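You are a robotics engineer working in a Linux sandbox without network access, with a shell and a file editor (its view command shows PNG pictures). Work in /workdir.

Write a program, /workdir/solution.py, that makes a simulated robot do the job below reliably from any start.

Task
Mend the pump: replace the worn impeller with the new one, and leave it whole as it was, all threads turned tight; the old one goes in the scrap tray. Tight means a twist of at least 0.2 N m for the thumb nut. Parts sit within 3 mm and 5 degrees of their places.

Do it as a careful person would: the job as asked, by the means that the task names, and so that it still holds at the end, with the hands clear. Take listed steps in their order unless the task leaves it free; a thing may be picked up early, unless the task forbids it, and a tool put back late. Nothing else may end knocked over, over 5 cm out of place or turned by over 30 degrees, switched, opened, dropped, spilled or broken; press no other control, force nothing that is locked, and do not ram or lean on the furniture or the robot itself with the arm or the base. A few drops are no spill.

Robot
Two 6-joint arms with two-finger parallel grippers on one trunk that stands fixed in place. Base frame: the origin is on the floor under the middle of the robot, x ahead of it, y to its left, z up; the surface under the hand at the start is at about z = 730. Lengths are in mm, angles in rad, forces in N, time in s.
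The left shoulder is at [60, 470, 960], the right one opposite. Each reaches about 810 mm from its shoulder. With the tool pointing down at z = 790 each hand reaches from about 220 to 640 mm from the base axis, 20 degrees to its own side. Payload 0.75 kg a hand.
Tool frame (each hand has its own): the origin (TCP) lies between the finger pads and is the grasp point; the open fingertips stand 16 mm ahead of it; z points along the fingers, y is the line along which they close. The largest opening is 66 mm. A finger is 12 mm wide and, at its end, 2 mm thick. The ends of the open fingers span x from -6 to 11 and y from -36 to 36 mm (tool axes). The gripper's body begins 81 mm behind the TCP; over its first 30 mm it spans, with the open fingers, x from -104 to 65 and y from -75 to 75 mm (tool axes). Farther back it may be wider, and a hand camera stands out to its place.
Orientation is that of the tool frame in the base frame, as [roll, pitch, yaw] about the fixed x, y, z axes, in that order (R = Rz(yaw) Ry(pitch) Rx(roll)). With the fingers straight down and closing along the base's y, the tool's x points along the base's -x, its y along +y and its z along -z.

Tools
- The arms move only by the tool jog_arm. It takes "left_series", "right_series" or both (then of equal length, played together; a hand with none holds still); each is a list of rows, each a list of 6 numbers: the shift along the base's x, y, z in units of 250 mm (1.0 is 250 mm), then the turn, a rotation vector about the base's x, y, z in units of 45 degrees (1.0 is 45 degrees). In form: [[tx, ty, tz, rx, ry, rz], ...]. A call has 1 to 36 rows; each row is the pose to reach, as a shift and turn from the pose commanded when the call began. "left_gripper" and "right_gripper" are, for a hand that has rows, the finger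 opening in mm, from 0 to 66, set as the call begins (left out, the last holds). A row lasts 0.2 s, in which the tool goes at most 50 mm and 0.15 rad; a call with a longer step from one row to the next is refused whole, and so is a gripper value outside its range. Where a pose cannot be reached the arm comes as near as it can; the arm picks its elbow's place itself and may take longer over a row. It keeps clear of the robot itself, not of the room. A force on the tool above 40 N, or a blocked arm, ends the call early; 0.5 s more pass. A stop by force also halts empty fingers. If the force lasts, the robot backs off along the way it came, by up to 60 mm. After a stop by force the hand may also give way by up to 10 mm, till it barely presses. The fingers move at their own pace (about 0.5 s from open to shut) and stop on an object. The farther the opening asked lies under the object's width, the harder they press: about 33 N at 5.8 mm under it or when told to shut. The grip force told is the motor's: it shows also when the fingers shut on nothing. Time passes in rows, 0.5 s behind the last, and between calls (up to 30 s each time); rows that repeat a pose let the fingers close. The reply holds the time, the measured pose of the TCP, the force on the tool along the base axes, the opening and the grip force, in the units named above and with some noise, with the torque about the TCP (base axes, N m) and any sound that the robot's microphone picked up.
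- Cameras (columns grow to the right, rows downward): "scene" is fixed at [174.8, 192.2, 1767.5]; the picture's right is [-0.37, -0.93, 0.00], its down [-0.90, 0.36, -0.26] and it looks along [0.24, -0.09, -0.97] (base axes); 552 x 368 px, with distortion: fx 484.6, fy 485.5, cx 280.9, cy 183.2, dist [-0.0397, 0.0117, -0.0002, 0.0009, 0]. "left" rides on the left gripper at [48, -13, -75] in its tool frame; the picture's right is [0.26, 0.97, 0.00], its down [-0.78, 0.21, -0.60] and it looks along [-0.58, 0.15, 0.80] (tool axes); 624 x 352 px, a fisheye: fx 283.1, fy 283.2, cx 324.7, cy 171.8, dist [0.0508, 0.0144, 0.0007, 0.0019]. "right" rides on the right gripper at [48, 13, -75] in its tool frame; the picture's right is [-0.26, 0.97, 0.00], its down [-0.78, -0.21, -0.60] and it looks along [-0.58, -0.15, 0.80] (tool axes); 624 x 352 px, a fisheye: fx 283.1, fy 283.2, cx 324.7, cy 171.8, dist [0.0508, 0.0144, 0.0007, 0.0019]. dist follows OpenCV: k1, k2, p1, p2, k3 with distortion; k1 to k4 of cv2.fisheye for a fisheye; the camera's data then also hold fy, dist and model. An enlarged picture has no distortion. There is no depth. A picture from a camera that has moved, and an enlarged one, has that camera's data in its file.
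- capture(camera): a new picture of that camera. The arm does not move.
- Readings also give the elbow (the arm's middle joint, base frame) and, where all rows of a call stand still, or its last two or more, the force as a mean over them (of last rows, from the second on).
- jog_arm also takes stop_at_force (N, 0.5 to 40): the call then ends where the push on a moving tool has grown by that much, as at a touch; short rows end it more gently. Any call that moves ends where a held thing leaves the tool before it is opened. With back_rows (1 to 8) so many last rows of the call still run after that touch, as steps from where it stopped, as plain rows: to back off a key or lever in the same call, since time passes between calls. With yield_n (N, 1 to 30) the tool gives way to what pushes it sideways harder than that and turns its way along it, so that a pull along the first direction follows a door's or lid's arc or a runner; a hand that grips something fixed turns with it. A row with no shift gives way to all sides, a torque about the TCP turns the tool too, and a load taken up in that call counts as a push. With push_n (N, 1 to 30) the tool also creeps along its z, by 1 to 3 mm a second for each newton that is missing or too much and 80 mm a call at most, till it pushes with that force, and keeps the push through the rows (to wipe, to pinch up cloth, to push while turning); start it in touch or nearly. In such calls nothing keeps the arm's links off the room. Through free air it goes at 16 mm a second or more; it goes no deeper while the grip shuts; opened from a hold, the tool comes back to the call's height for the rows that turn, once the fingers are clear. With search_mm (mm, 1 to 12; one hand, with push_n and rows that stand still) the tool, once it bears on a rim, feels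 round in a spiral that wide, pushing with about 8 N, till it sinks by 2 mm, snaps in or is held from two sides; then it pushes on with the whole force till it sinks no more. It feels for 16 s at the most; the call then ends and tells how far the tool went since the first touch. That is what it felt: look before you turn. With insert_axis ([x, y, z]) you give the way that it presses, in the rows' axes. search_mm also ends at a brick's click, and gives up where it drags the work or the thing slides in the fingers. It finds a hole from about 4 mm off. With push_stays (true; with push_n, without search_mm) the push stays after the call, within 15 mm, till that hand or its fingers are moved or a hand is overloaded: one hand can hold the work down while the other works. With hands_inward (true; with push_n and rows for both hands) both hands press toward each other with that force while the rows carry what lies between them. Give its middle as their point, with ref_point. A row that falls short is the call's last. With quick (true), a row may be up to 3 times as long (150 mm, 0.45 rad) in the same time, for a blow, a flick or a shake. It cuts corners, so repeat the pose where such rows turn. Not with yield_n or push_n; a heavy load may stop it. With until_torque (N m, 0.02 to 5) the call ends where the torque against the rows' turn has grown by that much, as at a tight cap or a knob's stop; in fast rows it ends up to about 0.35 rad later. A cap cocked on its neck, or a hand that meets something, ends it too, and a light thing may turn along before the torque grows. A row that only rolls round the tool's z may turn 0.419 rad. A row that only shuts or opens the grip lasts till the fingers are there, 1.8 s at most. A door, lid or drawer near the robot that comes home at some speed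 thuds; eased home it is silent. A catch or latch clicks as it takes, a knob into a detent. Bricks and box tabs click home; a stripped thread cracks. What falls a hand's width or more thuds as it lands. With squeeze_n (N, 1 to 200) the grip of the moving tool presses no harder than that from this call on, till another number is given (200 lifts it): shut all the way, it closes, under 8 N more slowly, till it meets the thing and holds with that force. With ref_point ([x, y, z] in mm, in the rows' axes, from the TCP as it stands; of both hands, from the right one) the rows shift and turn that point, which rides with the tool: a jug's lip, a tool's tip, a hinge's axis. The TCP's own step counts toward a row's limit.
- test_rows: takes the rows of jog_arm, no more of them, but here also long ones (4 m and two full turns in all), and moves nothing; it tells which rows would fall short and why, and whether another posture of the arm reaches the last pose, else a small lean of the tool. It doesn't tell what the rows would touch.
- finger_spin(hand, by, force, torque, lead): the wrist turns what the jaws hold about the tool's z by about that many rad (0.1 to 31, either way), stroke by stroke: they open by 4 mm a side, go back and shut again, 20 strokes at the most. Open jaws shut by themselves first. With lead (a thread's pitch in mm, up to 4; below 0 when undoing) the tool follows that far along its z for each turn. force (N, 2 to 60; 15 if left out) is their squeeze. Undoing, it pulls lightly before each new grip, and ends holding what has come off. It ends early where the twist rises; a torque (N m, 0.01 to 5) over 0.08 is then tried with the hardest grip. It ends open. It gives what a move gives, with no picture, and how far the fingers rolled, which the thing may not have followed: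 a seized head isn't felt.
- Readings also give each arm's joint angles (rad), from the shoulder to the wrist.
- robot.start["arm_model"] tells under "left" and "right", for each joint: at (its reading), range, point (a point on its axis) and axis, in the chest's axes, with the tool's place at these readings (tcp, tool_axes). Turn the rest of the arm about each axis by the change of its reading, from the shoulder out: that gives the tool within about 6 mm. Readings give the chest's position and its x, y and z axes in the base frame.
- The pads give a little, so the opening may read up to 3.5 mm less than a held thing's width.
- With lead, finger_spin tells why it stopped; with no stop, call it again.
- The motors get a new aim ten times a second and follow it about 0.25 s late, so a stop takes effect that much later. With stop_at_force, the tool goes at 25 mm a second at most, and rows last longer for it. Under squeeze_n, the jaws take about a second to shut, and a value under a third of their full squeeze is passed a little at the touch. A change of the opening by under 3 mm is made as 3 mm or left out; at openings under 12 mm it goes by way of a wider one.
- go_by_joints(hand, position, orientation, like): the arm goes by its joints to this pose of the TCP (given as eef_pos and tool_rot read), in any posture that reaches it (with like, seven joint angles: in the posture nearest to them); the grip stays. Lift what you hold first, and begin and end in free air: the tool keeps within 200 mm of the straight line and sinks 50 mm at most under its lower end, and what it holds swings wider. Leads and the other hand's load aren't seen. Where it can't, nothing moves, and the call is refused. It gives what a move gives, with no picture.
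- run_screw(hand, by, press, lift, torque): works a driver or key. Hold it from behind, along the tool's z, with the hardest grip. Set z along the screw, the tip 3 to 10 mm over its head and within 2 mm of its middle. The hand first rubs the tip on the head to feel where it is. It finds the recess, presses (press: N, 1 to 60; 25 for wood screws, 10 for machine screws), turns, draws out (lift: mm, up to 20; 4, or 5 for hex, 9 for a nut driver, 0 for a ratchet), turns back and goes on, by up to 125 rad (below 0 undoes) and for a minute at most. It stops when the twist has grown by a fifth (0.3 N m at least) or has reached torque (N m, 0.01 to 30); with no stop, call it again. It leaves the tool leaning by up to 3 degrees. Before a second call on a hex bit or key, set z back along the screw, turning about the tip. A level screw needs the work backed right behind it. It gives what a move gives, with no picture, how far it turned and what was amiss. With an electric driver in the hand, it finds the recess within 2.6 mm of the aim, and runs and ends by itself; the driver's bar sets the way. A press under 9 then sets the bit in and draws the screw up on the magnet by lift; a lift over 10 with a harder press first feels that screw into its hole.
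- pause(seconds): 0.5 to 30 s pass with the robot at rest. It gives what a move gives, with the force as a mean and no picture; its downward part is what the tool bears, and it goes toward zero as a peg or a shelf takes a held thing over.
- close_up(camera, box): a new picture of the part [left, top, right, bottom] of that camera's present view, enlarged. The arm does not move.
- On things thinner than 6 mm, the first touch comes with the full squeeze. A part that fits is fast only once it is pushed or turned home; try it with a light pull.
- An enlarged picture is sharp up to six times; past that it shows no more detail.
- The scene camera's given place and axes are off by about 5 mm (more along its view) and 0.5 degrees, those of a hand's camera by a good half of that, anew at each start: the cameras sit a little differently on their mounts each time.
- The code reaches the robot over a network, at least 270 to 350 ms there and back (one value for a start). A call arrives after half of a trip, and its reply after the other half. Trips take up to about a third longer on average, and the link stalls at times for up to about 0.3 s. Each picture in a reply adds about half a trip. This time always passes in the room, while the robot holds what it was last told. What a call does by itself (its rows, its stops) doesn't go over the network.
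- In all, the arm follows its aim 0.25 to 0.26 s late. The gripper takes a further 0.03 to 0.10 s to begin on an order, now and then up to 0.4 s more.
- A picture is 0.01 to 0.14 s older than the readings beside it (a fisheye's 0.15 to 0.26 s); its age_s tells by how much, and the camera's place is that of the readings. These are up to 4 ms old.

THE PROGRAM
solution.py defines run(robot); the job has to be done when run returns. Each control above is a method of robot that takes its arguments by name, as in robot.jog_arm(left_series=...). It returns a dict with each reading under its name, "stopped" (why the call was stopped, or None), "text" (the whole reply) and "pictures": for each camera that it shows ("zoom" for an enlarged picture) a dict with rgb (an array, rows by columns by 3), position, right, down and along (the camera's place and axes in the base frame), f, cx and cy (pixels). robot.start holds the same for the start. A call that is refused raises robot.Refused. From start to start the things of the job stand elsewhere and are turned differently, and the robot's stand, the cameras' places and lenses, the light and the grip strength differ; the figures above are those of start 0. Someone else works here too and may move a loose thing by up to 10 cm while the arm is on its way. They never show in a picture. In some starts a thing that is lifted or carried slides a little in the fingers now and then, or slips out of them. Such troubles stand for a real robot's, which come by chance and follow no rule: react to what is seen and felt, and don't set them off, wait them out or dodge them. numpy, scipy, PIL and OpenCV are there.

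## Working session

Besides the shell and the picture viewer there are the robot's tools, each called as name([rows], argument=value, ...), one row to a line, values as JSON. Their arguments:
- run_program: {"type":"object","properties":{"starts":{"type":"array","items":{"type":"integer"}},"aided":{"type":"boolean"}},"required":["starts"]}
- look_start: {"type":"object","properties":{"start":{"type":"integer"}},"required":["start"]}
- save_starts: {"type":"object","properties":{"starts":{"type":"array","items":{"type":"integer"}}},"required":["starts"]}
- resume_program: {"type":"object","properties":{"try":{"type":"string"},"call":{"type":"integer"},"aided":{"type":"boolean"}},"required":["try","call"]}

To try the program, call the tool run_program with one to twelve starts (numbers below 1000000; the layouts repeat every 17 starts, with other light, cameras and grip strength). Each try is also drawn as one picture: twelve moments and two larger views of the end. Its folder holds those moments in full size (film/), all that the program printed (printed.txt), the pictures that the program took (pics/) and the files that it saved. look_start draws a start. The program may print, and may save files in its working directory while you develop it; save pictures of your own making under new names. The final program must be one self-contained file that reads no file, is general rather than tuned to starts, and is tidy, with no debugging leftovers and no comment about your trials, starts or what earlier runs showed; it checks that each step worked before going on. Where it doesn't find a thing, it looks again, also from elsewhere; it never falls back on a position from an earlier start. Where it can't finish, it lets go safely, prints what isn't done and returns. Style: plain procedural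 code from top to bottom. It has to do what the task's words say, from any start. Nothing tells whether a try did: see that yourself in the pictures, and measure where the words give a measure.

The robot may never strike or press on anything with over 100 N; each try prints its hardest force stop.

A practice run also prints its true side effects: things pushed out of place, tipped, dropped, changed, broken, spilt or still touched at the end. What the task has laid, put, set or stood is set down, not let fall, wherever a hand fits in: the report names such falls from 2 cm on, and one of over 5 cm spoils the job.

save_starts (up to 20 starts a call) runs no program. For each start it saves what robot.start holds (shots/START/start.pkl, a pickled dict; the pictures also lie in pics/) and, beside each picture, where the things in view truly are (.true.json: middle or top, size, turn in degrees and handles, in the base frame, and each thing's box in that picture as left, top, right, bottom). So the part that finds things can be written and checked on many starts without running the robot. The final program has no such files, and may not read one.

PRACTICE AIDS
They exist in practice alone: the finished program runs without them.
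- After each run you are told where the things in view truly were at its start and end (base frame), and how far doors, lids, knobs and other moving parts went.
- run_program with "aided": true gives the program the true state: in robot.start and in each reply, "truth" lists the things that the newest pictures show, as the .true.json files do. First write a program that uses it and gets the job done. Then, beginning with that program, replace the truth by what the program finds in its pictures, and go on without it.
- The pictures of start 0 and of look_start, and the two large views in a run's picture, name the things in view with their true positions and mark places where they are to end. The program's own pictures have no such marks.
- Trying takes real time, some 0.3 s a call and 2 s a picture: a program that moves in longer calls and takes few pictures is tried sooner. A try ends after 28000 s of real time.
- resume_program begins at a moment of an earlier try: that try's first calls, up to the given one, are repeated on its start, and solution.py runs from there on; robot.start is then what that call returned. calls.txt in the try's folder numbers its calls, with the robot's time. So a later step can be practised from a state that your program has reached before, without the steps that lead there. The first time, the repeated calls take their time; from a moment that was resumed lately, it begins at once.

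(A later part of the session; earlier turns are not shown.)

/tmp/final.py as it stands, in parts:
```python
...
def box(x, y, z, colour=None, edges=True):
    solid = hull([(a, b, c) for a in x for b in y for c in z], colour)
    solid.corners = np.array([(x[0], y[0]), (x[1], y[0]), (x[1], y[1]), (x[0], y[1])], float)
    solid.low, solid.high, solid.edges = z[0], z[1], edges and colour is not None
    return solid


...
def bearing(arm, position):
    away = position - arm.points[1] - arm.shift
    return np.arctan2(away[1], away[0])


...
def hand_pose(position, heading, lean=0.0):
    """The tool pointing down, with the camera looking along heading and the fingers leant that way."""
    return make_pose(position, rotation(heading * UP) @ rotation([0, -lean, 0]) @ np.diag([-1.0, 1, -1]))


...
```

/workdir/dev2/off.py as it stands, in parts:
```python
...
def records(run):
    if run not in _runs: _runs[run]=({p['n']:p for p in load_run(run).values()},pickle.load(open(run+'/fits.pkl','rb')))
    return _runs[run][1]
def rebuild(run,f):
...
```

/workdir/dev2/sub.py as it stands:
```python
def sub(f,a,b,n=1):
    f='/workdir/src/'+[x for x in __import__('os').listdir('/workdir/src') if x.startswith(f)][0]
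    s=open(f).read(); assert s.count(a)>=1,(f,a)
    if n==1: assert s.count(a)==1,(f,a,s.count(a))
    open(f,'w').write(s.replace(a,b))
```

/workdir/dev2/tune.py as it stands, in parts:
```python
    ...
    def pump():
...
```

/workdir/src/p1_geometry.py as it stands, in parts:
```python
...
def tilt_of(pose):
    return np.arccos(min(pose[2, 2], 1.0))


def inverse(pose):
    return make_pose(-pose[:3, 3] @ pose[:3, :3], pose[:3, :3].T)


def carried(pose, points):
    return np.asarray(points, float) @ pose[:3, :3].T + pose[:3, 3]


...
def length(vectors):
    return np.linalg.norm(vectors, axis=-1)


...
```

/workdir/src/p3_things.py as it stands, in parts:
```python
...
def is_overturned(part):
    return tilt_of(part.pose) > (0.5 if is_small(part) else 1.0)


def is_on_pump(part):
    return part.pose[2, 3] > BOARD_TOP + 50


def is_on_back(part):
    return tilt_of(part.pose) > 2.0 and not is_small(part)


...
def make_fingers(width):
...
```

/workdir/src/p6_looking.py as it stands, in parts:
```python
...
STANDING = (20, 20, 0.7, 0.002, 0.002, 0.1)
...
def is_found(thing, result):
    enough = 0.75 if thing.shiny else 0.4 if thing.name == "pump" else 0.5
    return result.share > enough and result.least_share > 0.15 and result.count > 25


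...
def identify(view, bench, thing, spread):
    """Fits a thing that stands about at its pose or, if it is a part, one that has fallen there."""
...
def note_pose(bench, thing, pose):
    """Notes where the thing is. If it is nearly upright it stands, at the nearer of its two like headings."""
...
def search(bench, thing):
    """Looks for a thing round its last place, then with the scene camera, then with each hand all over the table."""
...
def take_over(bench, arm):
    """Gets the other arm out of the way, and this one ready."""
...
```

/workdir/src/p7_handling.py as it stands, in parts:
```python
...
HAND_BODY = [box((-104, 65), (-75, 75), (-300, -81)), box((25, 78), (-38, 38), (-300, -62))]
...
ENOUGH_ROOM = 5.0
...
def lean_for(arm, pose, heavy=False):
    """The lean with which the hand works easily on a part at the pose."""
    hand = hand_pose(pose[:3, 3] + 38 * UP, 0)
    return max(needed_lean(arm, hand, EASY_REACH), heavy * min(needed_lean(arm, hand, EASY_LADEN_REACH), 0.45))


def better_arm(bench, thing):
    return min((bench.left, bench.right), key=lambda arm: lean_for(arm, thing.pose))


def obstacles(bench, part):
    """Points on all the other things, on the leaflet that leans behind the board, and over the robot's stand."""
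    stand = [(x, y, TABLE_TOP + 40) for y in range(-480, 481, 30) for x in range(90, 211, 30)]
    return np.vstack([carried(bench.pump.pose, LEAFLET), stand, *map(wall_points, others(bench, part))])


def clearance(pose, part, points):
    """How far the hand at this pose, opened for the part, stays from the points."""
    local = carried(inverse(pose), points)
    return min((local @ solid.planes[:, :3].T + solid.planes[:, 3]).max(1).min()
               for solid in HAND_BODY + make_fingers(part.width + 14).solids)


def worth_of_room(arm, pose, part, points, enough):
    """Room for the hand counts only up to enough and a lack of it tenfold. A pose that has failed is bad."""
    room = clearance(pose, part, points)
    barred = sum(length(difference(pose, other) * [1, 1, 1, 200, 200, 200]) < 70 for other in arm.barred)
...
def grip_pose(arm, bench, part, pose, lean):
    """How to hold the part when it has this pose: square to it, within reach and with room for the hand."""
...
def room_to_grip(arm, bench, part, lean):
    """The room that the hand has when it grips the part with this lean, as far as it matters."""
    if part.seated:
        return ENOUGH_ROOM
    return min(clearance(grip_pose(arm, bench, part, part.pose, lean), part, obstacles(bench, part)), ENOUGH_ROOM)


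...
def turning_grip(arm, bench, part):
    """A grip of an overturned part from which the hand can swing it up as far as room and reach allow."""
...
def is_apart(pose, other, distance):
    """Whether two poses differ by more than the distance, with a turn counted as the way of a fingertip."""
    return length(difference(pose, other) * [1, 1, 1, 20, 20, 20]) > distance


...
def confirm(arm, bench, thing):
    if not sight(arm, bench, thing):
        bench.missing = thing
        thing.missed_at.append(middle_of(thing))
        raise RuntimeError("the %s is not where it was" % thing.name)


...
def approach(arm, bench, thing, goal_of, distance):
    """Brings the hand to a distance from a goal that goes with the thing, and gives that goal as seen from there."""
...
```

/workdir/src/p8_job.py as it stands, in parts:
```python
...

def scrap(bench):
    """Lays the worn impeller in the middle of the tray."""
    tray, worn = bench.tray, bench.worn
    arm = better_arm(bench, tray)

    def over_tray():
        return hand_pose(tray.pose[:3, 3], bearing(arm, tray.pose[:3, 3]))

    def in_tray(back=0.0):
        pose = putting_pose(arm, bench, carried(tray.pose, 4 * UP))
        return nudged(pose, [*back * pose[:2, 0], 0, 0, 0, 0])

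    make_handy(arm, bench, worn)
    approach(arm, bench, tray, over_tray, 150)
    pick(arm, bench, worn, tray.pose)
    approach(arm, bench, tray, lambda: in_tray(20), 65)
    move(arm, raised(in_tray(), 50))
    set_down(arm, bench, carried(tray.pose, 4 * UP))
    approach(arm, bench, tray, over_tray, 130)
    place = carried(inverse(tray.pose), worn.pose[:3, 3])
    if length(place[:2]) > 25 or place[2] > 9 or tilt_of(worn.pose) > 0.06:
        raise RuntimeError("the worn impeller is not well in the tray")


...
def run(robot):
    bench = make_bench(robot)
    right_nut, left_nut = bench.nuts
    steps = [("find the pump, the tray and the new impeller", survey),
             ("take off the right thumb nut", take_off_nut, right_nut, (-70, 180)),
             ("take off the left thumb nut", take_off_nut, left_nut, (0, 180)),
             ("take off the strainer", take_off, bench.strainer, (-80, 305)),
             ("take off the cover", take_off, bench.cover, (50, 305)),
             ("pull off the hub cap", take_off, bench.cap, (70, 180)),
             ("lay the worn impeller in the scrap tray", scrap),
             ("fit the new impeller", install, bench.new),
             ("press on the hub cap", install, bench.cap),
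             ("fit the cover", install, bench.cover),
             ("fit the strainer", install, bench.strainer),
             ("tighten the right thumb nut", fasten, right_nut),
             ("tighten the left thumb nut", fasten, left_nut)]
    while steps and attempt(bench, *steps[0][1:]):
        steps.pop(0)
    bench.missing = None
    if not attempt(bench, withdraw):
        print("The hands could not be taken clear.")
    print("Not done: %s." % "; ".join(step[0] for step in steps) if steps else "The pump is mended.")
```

View /workdir/runs/069_start197/film.png

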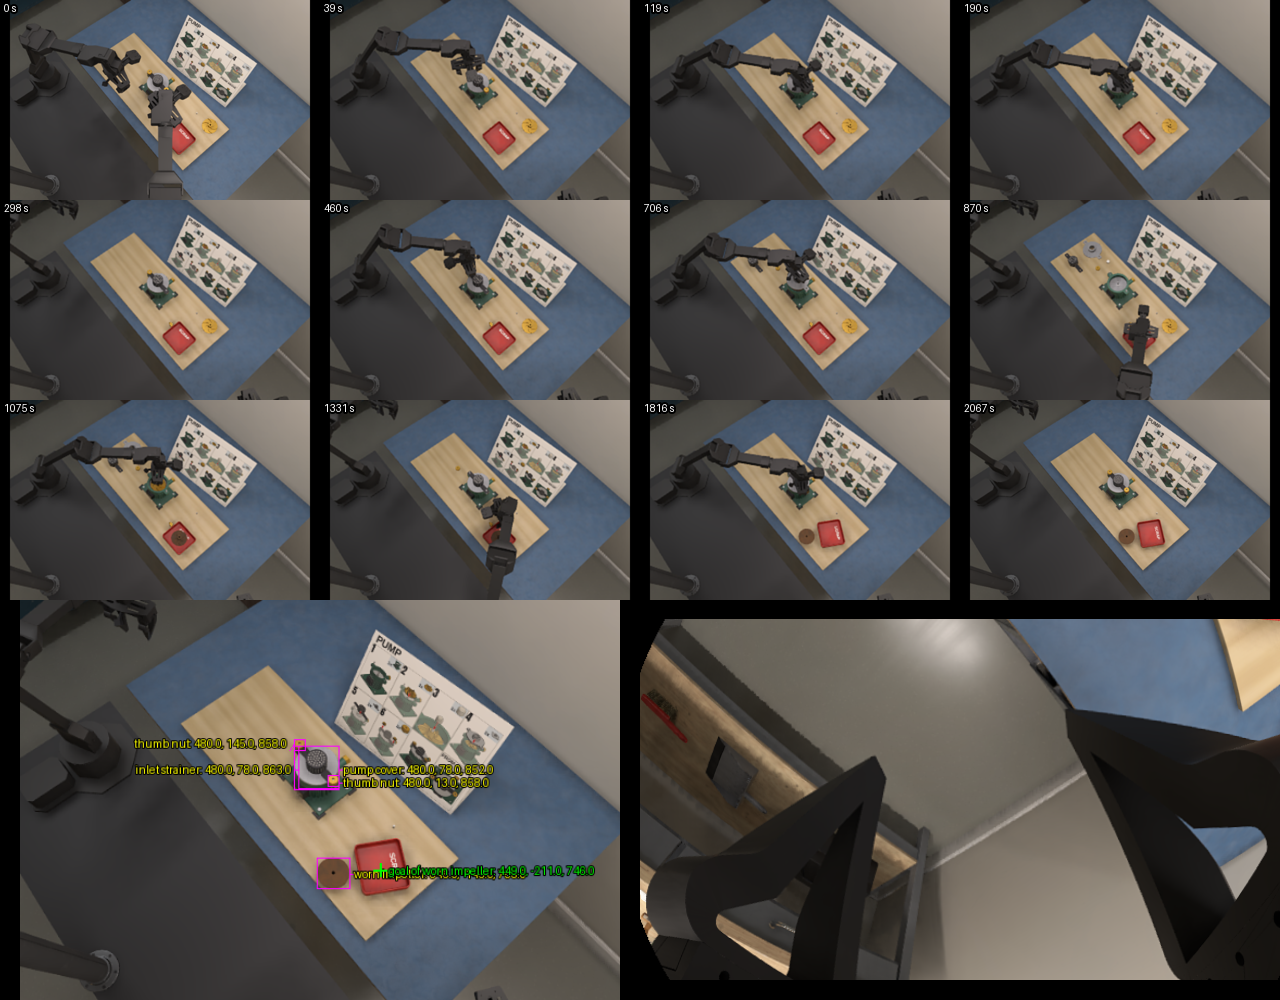

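```bash
cd /workdir; cp -r src src_old15; cat > /tmp/e.py <<'E'
exec(open('/workdir/dev2/sub.py').read())
sub('p7','''    """How far the hand at this pose, opened for the part, stays from the points."""
    local = carried(inverse(pose), points)
    return min((local @ solid.planes[:, :3].T + solid.planes[:, 3]).max(1).min()
               for solid in HAND_BODY + make_fingers(part.width + 14).solids)
''','''    """How far the hand at this pose, opened for the part, stays from the points.

    Only a shaft or stud of the pump may be between the fingers together with the part.
    """
    local, half = carried(inverse(pose), points), part.width / 2 + 7
    gap = [] if is_on_pump(part) else [box((-4, 11), (-half, half), (-80, 18))]
    return min((local @ solid.planes[:, :3].T + solid.planes[:, 3]).max(1).min()
               for solid in HAND_BODY + make_fingers(2 * half).solids + gap)
''')
sub('p8','''def scrap(bench):
    """Lays the worn impeller in the middle of the tray."""
    tray, worn = bench.tray, bench.worn
    arm = better_arm(bench, tray)

    def over_tray():
        return hand_pose(tray.pose[:3, 3], bearing(arm, tray.pose[:3, 3]))

''','''def look_into_tray(arm, bench, height):
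    tray = bench.tray
    approach(arm, bench, tray, lambda: hand_pose(tray.pose[:3, 3], bearing(arm, tray.pose[:3, 3])), height)


def is_scrapped(bench):
    place = carried(inverse(bench.tray.pose), bench.worn.pose[:3, 3])
    return length(place[:2]) < 25 and place[2] < 9 and tilt_of(bench.worn.pose) < 0.06


def scrap(bench):
    """Lays the worn impeller in the middle of the tray."""
    tray, worn = bench.tray, bench.worn
    arm = better_arm(bench, tray)

''')
sub('p8','''    approach(arm, bench, tray, over_tray, 150)
''','''    look_into_tray(arm, bench, 150)
''')
sub('p8','''    approach(arm, bench, tray, over_tray, 130)
    place = carried(inverse(tray.pose), worn.pose[:3, 3])
    if length(place[:2]) > 25 or place[2] > 9 or tilt_of(worn.pose) > 0.06:
        raise RuntimeError("the worn impeller is not well in the tray")
''','''    look_into_tray(arm, bench, 130)
    if not is_scrapped(bench):
        raise RuntimeError("the worn impeller is not well in the tray")


def check_scrap(bench):
    """Looks whether the worn impeller still lies in the tray, and if not, lays it there again."""
    if is_scrapped(bench):
        take_over(bench, better_arm(bench, bench.tray))
        look_into_tray(bench.arm, bench, 130)
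        confirm(bench.arm, bench, bench.worn)
    if not is_scrapped(bench):
        scrap(bench)
''')
sub('p8','''             ("tighten the left thumb nut", fasten, left_nut)]''','''             ("tighten the left thumb nut", fasten, left_nut),
             ("see that the worn impeller is still in the tray", check_scrap)]''')
E
python3 /tmp/e.py; awk 'length>120' src/p*.py; f=runs/069_start197/dev.txt; awk -F'[][ ]' '$2>=560 && $2<=590' $f | awk '!/ fit / || ($0 ~ /share (0\.[6-9]|1\.)/)' | cut -c1-200 | tail -40
cat > /tmp/t.py <<'E'
exec(open('/workdir/dev2/off.py').read())
import re
for run in sorted(glob.glob('runs/069_*')+glob.glob('runs/059_*')+glob.glob('runs/048_*')+glob.glob('runs/049_*')):
    m=re.search(r'CHECKPOINT 07 call (\d+)',open(run+'/dev.txt').read())
    if not m or 'scrap' in open(run+'/printed.txt').read(): continue
    try: F=[f for f in records(run) if f['n']==int(m.group(1)) and f['name']=='scrap tray']
    except Exception as e: print(run,e); continue
    if not F: continue
    v,b,t=rebuild(run,F[-1]); b.tray.pose=F[-1]['result'].pose; before=b.worn.pose.copy()
    r=identify(v,b,b.worn,STANDING); ok=is_found(b.worn,r)
    if ok: note_pose(b,b.worn,r.pose)
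    print(run,'%.2f n%d least %.2f'%(r.share,r.count,r.least_share),ok,is_scrapped(b),carried(inverse(b.tray.pose),b.worn.pose[:3,3]),'%.3f'%tilt_of(r.pose))
E
timeout 300 python3 /tmp/t.py
```

```text
[567 1361s] PICK right right thumb nut
[569 1376s]     move right (417.7 -109.3 963.4 | h 167.9 tilt 0.0 0.0) off [ 0.21 -1.17 -0.84 -0.22  0.14 -0.08] F [0.7 1.  0.1] T [-0.04 -0.05 -0.01] w 65.6 0
[570 1379s]     move right (417.7 -109.3 804.6 | h 167.9 tilt 0.0 0.0) off [-0.43  1.24  1.74  0.23  0.02 -0.  ] F [-2.9 -2.8 -0.3] T [ 0.09 -0.09  0.  ] w 65.6 0
[571 1379s]   fit 1132 right thumb nut share 0.62 n 53 (416.4 -109.4 745.7 | h 0.0 tilt -27.0 10.4) moved [-5.3   2.16  2.72  5.9   1.58  1.57] [(479.0, 260.0, 750.0, -78.0, 0), (406.0, -111.0, 755.0,
[571 1379s]   fit 1141 right thumb nut share 0.73 n 71 (419.7 -109.7 752.7 | h -96.9 tilt -53.5 20.0) moved [-5.62  2.02  3.1  -0.89 -4.24 -2.47] [(479.0, 260.0, 750.0, -78.0, 0), (406.0, -111.0, 755.
[571 1379s]   fit 1149 right thumb nut share 0.88 n 86 (421.4 -110.2 756.2 | h 2.4 tilt -54.9 16.3) moved [ 1.69 -0.51  3.48  0.16  5.65  3.93] [(479.0, 260.0, 750.0, -78.0, 0), (406.0, -111.0, 755.0,
[572 1384s]     move right (417.3 -108.1 924.0 | h 167.9 tilt -0.1 0.4) off [-0.79 -0.17 -0.02  0.06 -0.17  0.07] F [ 0.5 -0.2 -0.7] T [-0.09  0.02  0.  ] w 65.6 0
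[573 1387s]     move right (430.1 -113.1 924.0 | h 162.6 tilt -17.7 5.5) off [ 0.17 -0.2  -0.53 -0.15  0.06  0.16] F [1.5 1.7 1.1] T [-0.07  0.09  0.03] w 65.6 0
[574 1389s]     move right (430.1 -113.1 808.5 | h 162.6 tilt -17.7 5.5) off [-0.14 -0.36  0.02  0.07 -0.19  0.02] F [-4.8 -3.8 -1. ] T [ 0.1  -0.13 -0.05] w 65.6 0
[575 1389s]   fit 1150 right thumb nut share 0.84 n 73 (421.1 -109.6 755.2 | h -0.2 tilt -55.0 16.2) moved [-0.35  0.59 -1.03  2.44 -1.25  0.07] [(479.0, 260.0, 750.0, -78.0, 0), (406.0, -111.0, 755.0
[575 1389s]   fit 1151 right thumb nut share 0.76 n 64 (409.2 -107.3 764.3 | h 177.7 tilt -0.7 7.6) moved [-4.51  0.7  -0.05  7.62  0.69  0.  ] [(479.0, 260.0, 750.0, -78.0, 0), (406.0, -111.0, 755.0,
[575 1389s]   fit 1152 right thumb nut share 0.71 n 54 (411.9 -105.6 745.1 | h 2.3 tilt -5.7 -6.0) moved [-1.89  2.38 -3.29  6.02 -5.73 -0.06] [(479.0, 260.0, 750.0, -78.0, 0), (406.0, -111.0, 755.0, 
[575 1389s]   fit 1153 right thumb nut share 0.67 n 51 (411.7 -103.8 744.7 | h 2.0 tilt -5.7 -13.6) moved [-2.02  2.2  -3.93 -0.5  -5.58 -1.09] [(479.0, 260.0, 750.0, -78.0, 0), (406.0, -111.0, 755.0,
[575 1389s]   fit 1156 right thumb nut share 0.64 n 49 (416.6 -108.0 750.0 | h -0.0 tilt -12.6 -1.9) moved [ 0.87 -0.    1.36  2.5   1.71 -2.07] [(479.0, 260.0, 750.0, -78.0, 0), (406.0, -111.0, 755.0
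[575 1389s]   fit 1157 right thumb nut share 0.60 n 43 (410.4 -100.8 748.8 | h 2.8 tilt 6.0 -35.3) moved [-3.35  2.59 -0.97  3.82  5.78  2.22] [(479.0, 260.0, 750.0, -78.0, 0), (406.0, -111.0, 755.0, 
[575 1389s]   fit 1165 right thumb nut share 0.62 n 47 (401.6 -104.1 755.9 | h 3.4 tilt 54.7 -16.6) moved [-4.5   1.43 -0.45 -1.32 -4.07  1.12] [(479.0, 260.0, 750.0, -78.0, 0), (406.0, -111.0, 755.0,
[575 1389s]   fit 1168 right thumb nut share 0.67 n 51 (410.2 -117.3 753.1 | h 10.2 tilt -4.5 57.1) moved [-3.57 -1.36 -3.29  0.78  3.36  4.57] [(479.0, 260.0, 750.0, -78.0, 0), (406.0, -111.0, 755.0,
[575 1389s]   fit 1170 right thumb nut share 0.88 n 75 (421.4 -109.9 755.8 | h 5.0 tilt -55.0 16.2) moved [ 0.08  0.55 -0.61 -0.89  0.83  1.57] [(479.0, 260.0, 750.0, -78.0, 0), (406.0, -111.0, 755.0,
[575 1389s]   fit 1173 right thumb nut share 0.64 n 55 (414.4 -102.4 765.9 | h 174.3 tilt -18.5 -20.8) moved [ 0.7   2.13  2.28  3.44 18.92 -3.84] [(479.0, 260.0, 750.0, -78.0, 0), (406.0, -111.0, 755
[575 1389s]   fit 1174 right thumb nut share 0.63 n 57 (407.0 -107.1 765.0 | h -40.8 tilt 21.4 3.3) moved [-3.53 -0.17  1.41 10.98  2.14  1.91] [(479.0, 260.0, 750.0, -78.0, 0), (406.0, -111.0, 755.0,
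[575 1389s]   fit 1175 right thumb nut share 0.70 n 59 (408.0 -108.9 764.4 | h 106.8 tilt 10.3 15.3) moved [-3.7   1.8   0.84 -4.83  4.52 -0.23] [(479.0, 260.0, 750.0, -78.0, 0), (406.0, -111.0, 755.0
[575 1389s]   fit 1178 right thumb nut share 0.87 n 75 (421.0 -109.7 755.1 | h 2.9 tilt -55.0 16.1) moved [-0.41  0.2  -0.63  2.07 -0.82  0.08] [(479.0, 260.0, 750.0, -78.0, 0), (406.0, -111.0, 755.0,
[576 1393s]     move right (427.6 -111.8 800.8 | h 162.7 tilt -17.7 5.5) off [ 0.87  0.05 -0.09  0.02 -0.3  -0.08] F [-2.4 -1.8  0.1] T [ 0.06 -0.18 -0.04] w 38.6 0
[577 1395s]     move right (425.5 -111.1 794.2 | h 162.7 tilt -17.7 5.5) off [ 0.96  0.56 -1.06  0.05 -0.14 -0.28] F [-1.3 -1.1 -0.6] T [ 0.09 -0.1  -0.02] w 38.6 0
[578 1397s]     move right (423.3 -110.5 787.5 | h 162.7 tilt -17.7 5.5) off [ 0.05  0.12  0.15 -0.05 -0.11  0.19] F [-1.5 -0.8 -0.7] T [ 0.03 -0.15 -0.06] w 38.6 0
[579 1398s]     move right (421.1 -109.8 780.9 | h 162.7 tilt -17.7 5.5) off [ 0.15  0.03  0.15  0.15 -0.18  0.03] F [-0.9 -1.7 -0.1] T [ 0.12 -0.13 -0.01] w 38.6 0
[580 1400s]     move right (419.0 -109.1 774.3 | h 162.7 tilt -17.7 5.5) off [ 0.36 -0.96 -0.05 -0.07 -0.12  0.02] F [-4.  -3.3 -0.4] T [ 0.07 -0.16 -0.06] w 38.6 0
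[581 1402s]     move right (416.8 -108.4 767.7 | h 162.7 tilt -17.7 5.5) off [ 1.72 -0.06  0.54 -0.01 -0.26 -0.03] F [ 1.6  1.4 -0.6] T [-0.06 -0.04  0.05] w 38.6 0
[582 1403s]     settle 1 off [ 0.33 -0.06  0.9   0.18  0.11  0.24] trim [ 0.93  1.96 -2.61  2.6   2.84  2.14]
[583 1409s]     fingers 0 F [2.2 2.6 1.4] T [-0.16  0.14  0.09] w 27.0 33
[584 1413s]     move right (431.6 -112.9 811.1 | h 162.8 tilt -17.8 5.7) off [-1.71 -2.03 -6.97 -0.44  0.64  0.15] F [ 0.8 -0.1 -4.1] T [ 0.18 -0.05  0.02] w 27.0 33
[585 1415s]     move right (429.9 -114.9 924.0 | h 162.7 tilt -18.4 5.2) off [-0.03 -0.44 -7.07 -0.32  0.64  0.15] F [ 6.3  5.4 -2.4] T [0.14 0.02 0.02] w 27.0 33
[586 1419s]     move right (429.8 -115.3 927.9 | h 136.1 tilt 0.0 0.0) off [ 0.12  0.18 -4.18 -0.19  0.31 -0.28] F [ 1.1  2.  -4.4] T [ 0.17 -0.27 -0.01] w 27.0 33
[587 1424s]     move right (422.0 -107.8 878.2 | h 136.1 tilt 41.0 -39.5) off [-2.23 -0.4  -3.02  0.48  0.31 -0.39] F [ 1.   3.9 -2.9] T [ 0.   -0.07 -0.11] w 27.0 33
[587 1424s] DROP right thumb nut row 0 from (-57.0 -200.1 139.1 | h -61.2 tilt 7.3 -8.2)
[588 1426s] TEXT heard: thud
[588 1426s]     fingers 40 F [ 1.7  6.8 -2.3] T [-0.06 -0.02 -0.12] w 40.0 0
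[590 1436s]     move right (429.8 -115.3 916.9 | h 162.7 tilt -19.0 4.9) off [ 0.71 -0.87 -0.63 -0.17 -0.19  0.14] F [6.4 3.6 0.8] T [-0.07  0.15  0.06] w 40.0 0
[590 1436s] TROUBLE in park the right thumb nut slipped out of the fingers
[590 1436s] RECOVER
runs/048_start152 0.75 n113 least 0.73 True True [0.44 1.4  4.71] 0.000
runs/048_start153 0.69 n94 least 0.63 True True [-0.81 -1.06  5.29] 0.000
runs/048_start154 0.76 n116 least 0.72 True True [-0.32  0.53  4.71] 0.000
runs/048_start155 0.70 n94 least 0.60 True True [0.2  0.55 5.61] 0.000
runs/048_start156 0.76 n96 least 0.72 True True [-0.84  1.94  4.97] 0.000
runs/048_start157 0.72 n96 least 0.63 True True [-0.05  1.02  4.67] 0.000
runs/048_start158 0.75 n114 least 0.68 True True [ 0.43 -1.19  4.99] 0.000
runs/048_start159 0.76 n115 least 0.72 True True [ 0.78 -1.04  4.9 ] 0.000
runs/048_start160 0.76 n111 least 0.70 True True [ 1.43 -1.47  4.95] 0.000
runs/048_start161 0.71 n102 least 0.66 True True [-0.06  1.95  4.42] 0.000
runs/048_start162 0.72 n103 least 0.64 True True [1.52 0.48 4.58] 0.000
runs/048_start163 0.78 n118 least 0.73 True True [0.05 1.34 4.69] 0.000
runs/049_start164 0.75 n113 least 0.68 True True [-0.72  0.9   4.65] 0.000
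runs/049_start165 0.73 n112 least 0.65 True True [3.11 0.16 4.06] 0.000
runs/049_start166 0.72 n100 least 0.63 True True [ 0.26 -0.74  3.68] 0.000
runs/049_start167 0.73 n99 least 0.65 True True [-1.39  2.12  4.37] 0.000
runs/049_start169 0.76 n118 least 0.69 True True [ 2.   -2.11  4.69] 0.000
runs/049_start170 0.69 n105 least 0.68 True True [1.66 1.71 4.28] 0.000
runs/049_start171 0.74 n113 least 0.71 True True [ 0.87 -1.43  4.74] 0.000
runs/049_start172 0.75 n114 least 0.69 True True [ 0.07 -1.    5.77] 0.000
runs/049_start173 0.73 n85 least 0.70 True True [-1.27  1.47  4.79] 0.000
runs/049_start174 0.75 n114 least 0.69 True True [ 1.03 -1.48  4.  ] 0.000
runs/059_start176 0.73 n106 least 0.67 True True [-0.99  1.67  4.63] 0.000
runs/059_start178 0.75 n114 least 0.71 True True [ 0.78 -0.99  4.67] 0.000
runs/059_start179 0.73 n103 least 0.47 True True [0.37 1.58 5.2 ] 0.000
runs/059_start180 0.72 n110 least 0.66 True True [0.07 0.82 4.67] 0.000
runs/059_start182 0.74 n113 least 0.68 True True [2.43 1.32 3.83] 0.000
runs/059_start183 0.75 n113 least 0.70 True True [ 0.26 -0.9   4.48] 0.000
runs/059_start184 0.73 n98 least 0.62 True True [0.04 0.48 5.02] 0.000
runs/059_start185 0.73 n102 least 0.63 True True [-0.34  0.58  4.81] 0.000
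runs/059_start186 0.75 n106 least 0.67 True True [ 0.92 -1.42  4.83] 0.000
runs/069_start197 0.75 n105 least 0.69 True True [-1.07  2.18  4.75] 0.000
runs/069_start201 0.72 n105 least 0.62 True True [-1.75  1.76  4.02] 0.000
runs/069_start202 0.75 n114 least 0.71 True True [-0.6   1.25  4.81] 0.000
runs/069_start203 0.68 n93 least 0.53 True True [ 1.28 -0.87  4.59] 0.000
runs/069_start204 0.72 n102 least 0.69 True True [ 0.05 -1.07  4.39] 0.000
runs/069_start205 0.75 n113 least 0.68 True True [-1.38  1.23  4.63] 0.000
```

```bash
cd /workdir; cat > /tmp/t2.py <<'E'
exec(open('/workdir/dev2/off.py').read())
new=clearance
def old(pose, part, points):
    local = carried(inverse(pose), points)
    return min((local @ solid.planes[:, :3].T + solid.planes[:, 3]).max(1).min() for solid in HAND_BODY + make_fingers(part.width + 14).solids)
def grip(arm,b,part):
    if is_overturned(part): return turning_grip(arm,b,part)
    lean=lean_for(arm,part.pose,part.heavy)
    if room_to_grip(arm,b,part,lean)<ENOUGH_ROOM: lean=max((lean,.2,-.2,.4,-.4),key=lambda l:room_to_grip(arm,b,part,l))
    return grip_pose(arm,b,part,part.pose,lean)
def show(run,f,always=False):
    global clearance
    v,b,t=rebuild(run,f); part=[p for p in b.parts if p.name==f['name']][0]; note_pose(b,part,f['result'].pose)
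    if part.seated or is_on_back(part): return
    arm=b.right if v.camera=='right' else b.left; out=[]
    for c in (old,new):
        clearance=c; g=grip(arm,b,part); pts=obstacles(b,part)
        out.append((g,old(g,part,pts),new(g,part,pts),abs(g[:3,1]@part.pose[:3,2])))
    ch=is_apart(out[0][0],out[1][0],1)
    if ch or always: print(run,f['k'],part.name,carried(inverse(b.pump.pose),part.pose[:3,3]).round(),'tilt %.0f'%np.degrees(tilt_of(part.pose)),*['| h %.0f lean %.0f room %.1f/%.1f skew %.2f'%(np.degrees(np.arctan2(-g[1,0],-g[0,0])),np.degrees(np.arccos(-g[2,2])),a,c,s) for g,a,c,s in out])
    return ch
run='runs/069_start197'; F={f['k']:f for f in records(run)}; show(run,F[1170],True)
import time; t0=time.time(); n=c=0
for run in ['runs/048_start152','runs/048_start158','runs/065_start188','runs/065_start193','runs/065_start190','runs/065_start195','runs/065_start192']:
    best={}
    for f in records(run):
        r=f['result']
        if f['name'] in('pump','scrap tray') or any(f['held']) or r.share<(.85 if 'nut' in f['name'] or 'cap' in f['name'] else .65) or r.count<60: continue
        key=(f['name'],tuple((r.pose[:3,3]/25).round()))
        if key not in best or r.share>best[key]['result'].share: best[key]=f
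    for f in best.values():
        if time.time()-t0>100: break
        ch=show(run,f); n+=ch is not None; c+=bool(ch)
print(n,'cases',c,'changed')
E
timeout 200 python3 /tmp/t2.py
```

```text
runs/069_start197 1170 right thumb nut [ -64. -193.   13.] tilt 89 | h 166 lean 19 room -2.9/-4.3 skew 0.04 | h 166 lean 19 room -2.9/-4.3 skew 0.04
runs/065_start188 198 right thumb nut [-64. -75.  14.] tilt 92 | h 9 lean 38 room 4.0/-2.5 skew 0.14 | h -2 lean 38 room 5.5/-1.3 skew 0.06
runs/065_start188 348 right thumb nut [-42. 114.  19.] tilt 178 | h 74 lean 38 room 10.3/9.2 skew 0.04 | h 80 lean 38 room 11.5/9.5 skew 0.04
runs/065_start188 475 right thumb nut [-64. -48.   7.] tilt 40 | h 12 lean 38 room -1.8/-5.3 skew 0.18 | h -6 lean 38 room -2.6/-2.8 skew 0.01
runs/065_start193 73 new impeller [  46. -264.    2.] tilt 0 | h -113 lean 11 room 14.2/10.6 skew 0.00 | h 47 lean 11 room 16.0/14.4 skew 0.00
runs/065_start193 540 right thumb nut [-51. -96.  13.] tilt 89 | h -15 lean 38 room -2.7/-5.4 skew 0.46 | h 66 lean 19 room -0.8/-0.8 skew 0.95
runs/065_start193 1375 right thumb nut [-37.  70.  10.] tilt 0 | h -41 lean 23 room 3.8/1.0 skew 0.00 | h -29 lean 23 room 3.0/2.0 skew 0.00
runs/065_start193 1371 right thumb nut [-36.  71.  29.] tilt 171 | h -40 lean 38 room 4.1/-0.4 skew 0.03 | h -92 lean 38 room 1.1/0.6 skew 0.13
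runs/065_start195 1115 right thumb nut [ 36. 116.  19.] tilt 178 | h 85 lean 38 room 11.6/9.7 skew 0.00 | h 91 lean 38 room 13.9/11.1 skew 0.00
runs/065_start195 1419 right thumb nut [-43. -72.  29.] tilt 171 | h 22 lean 38 room 4.6/-0.7 skew 0.04 | h 45 lean 19 room 1.2/1.2 skew 0.09
runs/065_start195 1352 right thumb nut [-48. -78.  10.] tilt 0 | h 27 lean 23 room 2.7/1.2 skew 0.00 | h 16 lean 23 room 1.3/1.2 skew 0.00
runs/065_start195 1815 right thumb nut [39. 62. 10.] tilt 0 | h -138 lean 23 room 4.8/1.7 skew 0.00 | h -127 lean 23 room 2.5/1.6 skew 0.00
runs/065_start195 1949 right thumb nut [-43. -56.  17.] tilt 38 | h 46 lean 38 room 5.2/1.2 skew 0.05 | h 57 lean 38 room 5.1/1.4 skew 0.07
runs/065_start192 145 right thumb nut [ 3. 74. 24.] tilt 179 | h -116 lean 38 room 3.2/-0.9 skew 0.01 | h -122 lean 38 room 2.2/-0.7 skew 0.01
runs/065_start192 239 right thumb nut [ 62. 108.  21.] tilt 178 | h 80 lean 38 room 9.1/7.1 skew 0.03 | h 86 lean 38 room 8.3/7.6 skew 0.03
runs/065_start192 241 right thumb nut [ 65. 109.  20.] tilt 179 | h 80 lean 38 room 9.6/6.8 skew 0.00 | h 86 lean 38 room 8.1/7.2 skew 0.00
runs/065_start192 538 right thumb nut [46. 68. 10.] tilt 0 | h -137 lean 23 room 4.2/1.6 skew 0.00 | h -114 lean 23 room 2.4/1.7 skew 0.00
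100 cases 16 changed
```

```bash
cd /workdir; cp src_old15/p7_handling.py src/p7_handling.py; diff -r src_old15 src; cat src/p*.py > solution.py; python3 -c "import ast;ast.parse(open('solution.py').read())"; grep -n -i -E "truth|open\(|pickle|DEV" solution.py; awk 'length>120' solution.py; cp solution.py final_070.py
```

```text
diff -r src_old15/p8_job.py src/p8_job.py
26a27,36
> def look_into_tray(arm, bench, height):
>     tray = bench.tray
>     approach(arm, bench, tray, lambda: hand_pose(tray.pose[:3, 3], bearing(arm, tray.pose[:3, 3])), height)
> 
> 
> def is_scrapped(bench):
>     place = carried(inverse(bench.tray.pose), bench.worn.pose[:3, 3])
>     return length(place[:2]) < 25 and place[2] < 9 and tilt_of(bench.worn.pose) < 0.06
> 
> 
32,34d41
<     def over_tray():
<         return hand_pose(tray.pose[:3, 3], bearing(arm, tray.pose[:3, 3]))
< 
40c47
<     approach(arm, bench, tray, over_tray, 150)
---
>     look_into_tray(arm, bench, 150)
45,47c52,53
<     approach(arm, bench, tray, over_tray, 130)
<     place = carried(inverse(tray.pose), worn.pose[:3, 3])
<     if length(place[:2]) > 25 or place[2] > 9 or tilt_of(worn.pose) > 0.06:
---
>     look_into_tray(arm, bench, 130)
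>     if not is_scrapped(bench):
50a57,66
> def check_scrap(bench):
>     """Looks whether the worn impeller still lies in the tray, and if not, lays it there again."""
>     if is_scrapped(bench):
>         take_over(bench, better_arm(bench, bench.tray))
>         look_into_tray(bench.arm, bench, 130)
>         confirm(bench.arm, bench, bench.worn)
>     if not is_scrapped(bench):
>         scrap(bench)
> 
> 
144c160,161
<              ("tighten the left thumb nut", fasten, left_nut)]
---
>              ("tighten the left thumb nut", fasten, left_nut),
>              ("see that the worn impeller is still in the tray", check_scrap)]
```

run_program(starts=[3037,3038,3039,3040,3041,3042,3043,3044,3045,3046,3047,3048])

```text
start 3037: the program ran to its end; ended at 1290 s after 565 calls; force stops 0; side effects: none; picture: runs/070_start3037/film.png
truly, at the start (base frame, mm): new impeller middle [476.0, -158.0, 753.0], turned -29.0 degrees; pump cover middle [429.0, 130.0, 852.0], turned -90.0 degrees; inlet strainer middle [429.0, 130.0, 863.0], turned -90.0 degrees; thumb nut middle [429.0, 196.0, 858.0], turned -90.0 degrees; thumb nut middle [429.0, 64.0, 858.0], turned -90.0 degrees; scrap tray top [339.0, -140.0, 746.0], turned -90.0 degrees; scrap tray middle [339.0, -140.0, 754.0], turned -90.0 degrees; coolant pump middle [436.0, 130.0, 802.0], turned -90.0 degrees; pump board middle [409.0, 130.0, 742.0], turned -90.0 degrees
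truly, at the end (base frame, mm): pump cover middle [430.0, 129.0, 852.0], turned -91.0 degrees; inlet strainer middle [430.0, 129.0, 863.0], turned -90.0 degrees; thumb nut middle [430.0, 196.0, 858.0], turned 147.0 degrees; thumb nut middle [430.0, 64.0, 858.0], turned 31.0 degrees; worn impeller middle [340.0, -139.0, 757.0], turned -106.0 degrees; scrap tray top [339.0, -140.0, 746.0], turned -90.0 degrees
Trouble: the worn impeller slipped out of the fingers.
The pump is mended.

start 3038: the program ran to its end; ended at 1261 s after 542 calls; force stops 0; side effects: none; picture: runs/070_start3038/film.png
truly, at the start (base frame, mm): new impeller middle [415.0, 36.0, 753.0], turned 177.0 degrees; pump cover middle [429.0, 180.0, 852.0], turned -90.0 degrees; inlet strainer middle [429.0, 180.0, 863.0], turned -90.0 degrees; thumb nut middle [429.0, 246.0, 858.0], turned -90.0 degrees; thumb nut middle [429.0, 114.0, 858.0], turned -90.0 degrees; scrap tray top [430.0, -117.0, 746.0], turned 40.0 degrees; scrap tray middle [430.0, -117.0, 754.0], turned 40.0 degrees; coolant pump middle [436.0, 180.0, 802.0], turned -90.0 degrees; pump board middle [409.0, 180.0, 742.0], turned -90.0 degrees; leaflet middle [720.0, 100.0, 863.0], turned -85.0 degrees
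truly, at the end (base frame, mm): pump cover middle [431.0, 178.0, 852.0], turned -90.0 degrees; inlet strainer middle [431.0, 178.0, 863.0], turned -90.0 degrees; thumb nut middle [431.0, 245.0, 858.0], turned 153.0 degrees; thumb nut middle [430.0, 113.0, 858.0], turned 78.0 degrees; worn impeller middle [430.0, -117.0, 757.0], turned -134.0 degrees; scrap tray top [430.0, -117.0, 746.0], turned 40.0 degrees
The pump is mended.

start 3039: the program ran to its end; ended at 1200 s after 548 calls; force stops 0; side effects: none; picture: runs/070_start3039/film.png
truly, at the start (base frame, mm): new impeller middle [485.0, -155.0, 753.0], turned -34.0 degrees; pump cover middle [429.0, 130.0, 852.0], turned -90.0 degrees; inlet strainer middle [429.0, 130.0, 863.0], turned -90.0 degrees; thumb nut middle [429.0, 196.0, 858.0], turned -90.0 degrees; thumb nut middle [429.0, 64.0, 858.0], turned -90.0 degrees; scrap tray top [339.0, -140.0, 746.0], turned -90.0 degrees; coolant pump middle [436.0, 130.0, 802.0], turned -90.0 degrees; pump board middle [409.0, 130.0, 742.0], turned -90.0 degrees; scrap tray middle [339.0, -140.0, 754.0], turned -90.0 degrees; leaflet middle [721.0, 159.0, 863.0], turned -90.0 degrees
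truly, at the end (base frame, mm): pump cover middle [429.0, 130.0, 852.0], turned -90.0 degrees; inlet strainer middle [430.0, 130.0, 863.0], turned -90.0 degrees; thumb nut middle [430.0, 197.0, 858.0], turned 92.0 degrees; thumb nut middle [429.0, 65.0, 858.0], turned 93.0 degrees; worn impeller middle [340.0, -140.0, 757.0], turned -155.0 degrees; scrap tray top [339.0, -140.0, 746.0], turned -90.0 degrees
The pump is mended.

start 3040: the program ran to its end; ended at 1300 s after 579 calls; force stops 0; side effects: none; picture: runs/070_start3040/film.png
truly, at the start (base frame, mm): new impeller middle [371.0, -63.0, 753.0], turned -10.0 degrees; pump cover middle [379.0, 80.0, 852.0], turned -90.0 degrees; inlet strainer middle [379.0, 80.0, 863.0], turned -90.0 degrees; thumb nut middle [379.0, 146.0, 858.0], turned -90.0 degrees; thumb nut middle [379.0, 14.0, 858.0], turned -90.0 degrees; scrap tray top [384.0, -207.0, 746.0], turned -71.0 degrees; coolant pump middle [386.0, 80.0, 802.0], turned -90.0 degrees; scrap tray middle [384.0, -207.0, 754.0], turned -71.0 degrees; pump board middle [359.0, 80.0, 742.0], turned -90.0 degrees; leaflet middle [682.0, 72.0, 863.0], turned -96.0 degrees
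truly, at the end (base frame, mm): pump cover middle [379.0, 80.0, 852.0], turned -90.0 degrees; inlet strainer middle [380.0, 81.0, 863.0], turned -91.0 degrees; thumb nut middle [380.0, 146.0, 858.0], turned 70.0 degrees; thumb nut middle [379.0, 14.0, 858.0], turned 84.0 degrees; worn impeller middle [386.0, -206.0, 757.0], turned -170.0 degrees; scrap tray top [384.0, -207.0, 746.0], turned -71.0 degrees
Trouble: the new impeller slipped out of the fingers.
The pump is mended.

start 3041: the program ran to its end; ended at 1263 s after 567 calls; force stops 0; side effects: none; picture: runs/070_start3041/film.png
truly, at the start (base frame, mm): new impeller middle [477.0, -29.0, 753.0], turned -11.0 degrees; pump cover middle [429.0, 130.0, 852.0], turned -90.0 degrees; inlet strainer middle [429.0, 130.0, 863.0], turned -90.0 degrees; thumb nut middle [429.0, 196.0, 858.0], turned -90.0 degrees; thumb nut middle [429.0, 64.0, 858.0], turned -90.0 degrees; scrap tray top [339.0, -140.0, 746.0], turned -90.0 degrees; scrap tray middle [339.0, -140.0, 754.0], turned -90.0 degrees; coolant pump middle [436.0, 130.0, 802.0], turned -90.0 degrees; pump board middle [409.0, 130.0, 742.0], turned -90.0 degrees
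truly, at the end (base frame, mm): pump cover middle [431.0, 129.0, 852.0], turned -90.0 degrees; inlet strainer middle [431.0, 129.0, 863.0], turned -90.0 degrees; thumb nut middle [430.0, 196.0, 858.0], turned 159.0 degrees; thumb nut middle [430.0, 64.0, 858.0], turned 50.0 degrees; worn impeller middle [339.0, -139.0, 757.0], turned -119.0 degrees; scrap tray top [339.0, -140.0, 746.0], turned -90.0 degrees
Trouble: the worn impeller is not where it was.
The pump is mended.

start 3042: the program ran to its end; ended at 1292 s after 578 calls; force stops 0; side effects: none; picture: runs/070_start3042/film.png
truly, at the start (base frame, mm): new impeller middle [523.0, -236.0, 753.0], turned 24.0 degrees; pump cover middle [429.0, 80.0, 852.0], turned -90.0 degrees; inlet strainer middle [429.0, 80.0, 863.0], turned -90.0 degrees; thumb nut middle [429.0, 146.0, 858.0], turned -90.0 degrees; thumb nut middle [429.0, 14.0, 858.0], turned -90.0 degrees; scrap tray top [339.0, -190.0, 746.0], turned -90.0 degrees; coolant pump middle [436.0, 80.0, 802.0], turned -90.0 degrees; scrap tray middle [339.0, -190.0, 754.0], turned -90.0 degrees; pump board middle [409.0, 80.0, 742.0], turned -90.0 degrees; leaflet middle [715.0, 96.0, 863.0], turned -99.0 degrees
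truly, at the end (base frame, mm): pump cover middle [430.0, 79.0, 852.0], turned -90.0 degrees; inlet strainer middle [429.0, 78.0, 863.0], turned -90.0 degrees; thumb nut middle [429.0, 145.0, 858.0], turned 114.0 degrees; thumb nut middle [429.0, 13.0, 858.0], turned 148.0 degrees; worn impeller middle [339.0, -190.0, 757.0], turned -107.0 degrees; scrap tray top [339.0, -190.0, 746.0], turned -90.0 degrees
The pump is mended.

start 3043: the program ran to its end; ended at 1160 s after 530 calls; force stops 0; side effects: none; picture: runs/070_start3043/film.png
truly, at the start (base frame, mm): new impeller middle [466.0, 67.0, 753.0], turned -152.0 degrees; pump cover middle [429.0, 230.0, 852.0], turned -90.0 degrees; inlet strainer middle [429.0, 230.0, 863.0], turned -90.0 degrees; thumb nut middle [429.0, 296.0, 858.0], turned -90.0 degrees; thumb nut middle [429.0, 164.0, 858.0], turned -90.0 degrees; scrap tray top [339.0, -40.0, 746.0], turned -90.0 degrees; scrap tray middle [339.0, -40.0, 754.0], turned -90.0 degrees; coolant pump middle [436.0, 230.0, 802.0], turned -90.0 degrees; pump board middle [409.0, 230.0, 742.0], turned -90.0 degrees
truly, at the end (base frame, mm): pump cover middle [431.0, 229.0, 852.0], turned -90.0 degrees; inlet strainer middle [431.0, 229.0, 863.0], turned -90.0 degrees; thumb nut middle [430.0, 296.0, 858.0], turned 89.0 degrees; thumb nut middle [430.0, 164.0, 858.0], turned 133.0 degrees; worn impeller middle [339.0, -42.0, 757.0], turned -131.0 degrees; scrap tray top [339.0, -40.0, 746.0], turned -90.0 degrees
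Trouble: the worn impeller slipped out of the fingers.
The pump is mended.

start 3044: the program ran to its end; ended at 1295 s after 598 calls; force stops 0; side effects: none; picture: runs/070_start3044/film.png
truly, at the start (base frame, mm): new impeller middle [470.0, -142.0, 753.0], turned 120.0 degrees; pump cover middle [429.0, 130.0, 852.0], turned -90.0 degrees; inlet strainer middle [429.0, 130.0, 863.0], turned -90.0 degrees; thumb nut middle [429.0, 196.0, 858.0], turned -90.0 degrees; thumb nut middle [429.0, 64.0, 858.0], turned -90.0 degrees; scrap tray top [339.0, -140.0, 746.0], turned -90.0 degrees; coolant pump middle [436.0, 130.0, 802.0], turned -90.0 degrees; pump board middle [409.0, 130.0, 742.0], turned -90.0 degrees; scrap tray middle [339.0, -140.0, 754.0], turned -90.0 degrees
truly, at the end (base frame, mm): pump cover middle [431.0, 129.0, 852.0], turned -90.0 degrees; inlet strainer middle [431.0, 129.0, 863.0], turned -90.0 degrees; thumb nut middle [430.0, 196.0, 858.0], turned 39.0 degrees; thumb nut middle [430.0, 64.0, 858.0], turned 109.0 degrees; worn impeller middle [339.0, -140.0, 757.0], turned -170.0 degrees; scrap tray top [339.0, -140.0, 746.0], turned -90.0 degrees
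The pump is mended.

start 3045: the program ran to its end; ended at 1650 s after 803 calls; force stops 0; side effects: none; picture: runs/070_start3045/film.png
truly, at the start (base frame, mm): new impeller middle [617.0, -195.0, 753.0], turned 136.0 degrees; pump cover middle [529.0, 130.0, 852.0], turned -90.0 degrees; inlet strainer middle [529.0, 130.0, 863.0], turned -90.0 degrees; thumb nut middle [529.0, 196.0, 858.0], turned -90.0 degrees; thumb nut middle [529.0, 64.0, 858.0], turned -90.0 degrees; scrap tray top [439.0, -140.0, 746.0], turned -90.0 degrees; scrap tray middle [439.0, -140.0, 754.0], turned -90.0 degrees; coolant pump middle [536.0, 130.0, 802.0], turned -90.0 degrees; pump board middle [509.0, 130.0, 742.0], turned -90.0 degrees
truly, at the end (base frame, mm): pump cover middle [530.0, 129.0, 852.0], turned -90.0 degrees; inlet strainer middle [529.0, 129.0, 863.0], turned -90.0 degrees; thumb nut middle [529.0, 195.0, 858.0], turned 55.0 degrees; thumb nut middle [529.0, 63.0, 858.0], turned 66.0 degrees; worn impeller middle [440.0, -139.0, 757.0], turned -114.0 degrees; scrap tray top [439.0, -140.0, 746.0], turned -90.0 degrees
Trouble: the worn impeller slipped out of the fingers.
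The pump is mended.

start 3046: the program ran to its end; ended at 1380 s after 615 calls; force stops 0; side effects: none; picture: runs/070_start3046/film.png
truly, at the start (base frame, mm): new impeller middle [624.0, -146.0, 752.0], turned -8.0 degrees; pump cover middle [479.0, 130.0, 852.0], turned -90.0 degrees; inlet strainer middle [479.0, 130.0, 863.0], turned -90.0 degrees; thumb nut middle [479.0, 196.0, 858.0], turned -90.0 degrees; thumb nut middle [479.0, 64.0, 858.0], turned -90.0 degrees; scrap tray top [480.0, -37.0, 746.0], turned 93.0 degrees; coolant pump middle [486.0, 130.0, 802.0], turned -90.0 degrees; scrap tray middle [480.0, -37.0, 754.0], turned 93.0 degrees; pump board middle [459.0, 130.0, 742.0], turned -90.0 degrees
truly, at the end (base frame, mm): pump cover middle [480.0, 130.0, 852.0], turned -90.0 degrees; inlet strainer middle [481.0, 130.0, 863.0], turned -90.0 degrees; thumb nut middle [479.0, 196.0, 858.0], turned 122.0 degrees; thumb nut middle [480.0, 64.0, 858.0], turned 93.0 degrees; worn impeller middle [481.0, -37.0, 757.0], turned -144.0 degrees; scrap tray top [480.0, -37.0, 746.0], turned 93.0 degrees
Trouble: the left thumb nut slipped out of the fingers.
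The pump is mended.

start 3047: the program ran to its end; ended at 1276 s after 590 calls; force stops 0; side effects: none; picture: runs/070_start3047/film.png
truly, at the start (base frame, mm): new impeller middle [446.0, -21.0, 753.0], turned -179.0 degrees; pump cover middle [429.0, 130.0, 852.0], turned -90.0 degrees; inlet strainer middle [429.0, 130.0, 863.0], turned -90.0 degrees; thumb nut middle [429.0, 196.0, 858.0], turned -90.0 degrees; scrap tray top [339.0, -140.0, 746.0], turned -90.0 degrees; coolant pump middle [436.0, 130.0, 802.0], turned -90.0 degrees; pump board middle [409.0, 130.0, 742.0], turned -90.0 degrees; scrap tray middle [339.0, -140.0, 754.0], turned -90.0 degrees
truly, at the end (base frame, mm): pump cover middle [429.0, 129.0, 852.0], turned -90.0 degrees; inlet strainer middle [429.0, 129.0, 863.0], turned -90.0 degrees; thumb nut middle [429.0, 195.0, 858.0], turned 135.0 degrees; thumb nut middle [428.0, 63.0, 858.0], turned 110.0 degrees; worn impeller middle [341.0, -139.0, 757.0], turned -155.0 degrees; scrap tray top [339.0, -140.0, 746.0], turned -90.0 degrees
Trouble: the cover did not go on.
The pump is mended.

start 3048: the program ran to its end; ended at 1195 s after 530 calls; force stops 0; side effects: none; picture: runs/070_start3048/film.png
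truly, at the start (base frame, mm): new impeller middle [538.0, -184.0, 753.0], turned 43.0 degrees; pump cover middle [429.0, 130.0, 852.0], turned -90.0 degrees; inlet strainer middle [429.0, 130.0, 863.0], turned -90.0 degrees; thumb nut middle [429.0, 196.0, 858.0], turned -90.0 degrees; thumb nut middle [429.0, 64.0, 858.0], turned -90.0 degrees; scrap tray top [339.0, -140.0, 746.0], turned -90.0 degrees; coolant pump middle [436.0, 130.0, 802.0], turned -90.0 degrees; pump board middle [409.0, 130.0, 742.0], turned -90.0 degrees; scrap tray middle [339.0, -140.0, 754.0], turned -90.0 degrees; leaflet middle [713.0, 110.0, 863.0], turned -86.0 degrees
truly, at the end (base frame, mm): pump cover middle [430.0, 129.0, 852.0], turned -90.0 degrees; inlet strainer middle [430.0, 128.0, 863.0], turned -90.0 degrees; thumb nut middle [430.0, 195.0, 858.0], turned 90.0 degrees; thumb nut middle [429.0, 63.0, 858.0], turned 73.0 degrees; worn impeller middle [341.0, -139.0, 757.0], turned -155.0 degrees; scrap tray top [339.0, -140.0, 746.0], turned -90.0 degrees
The pump is mended.
```

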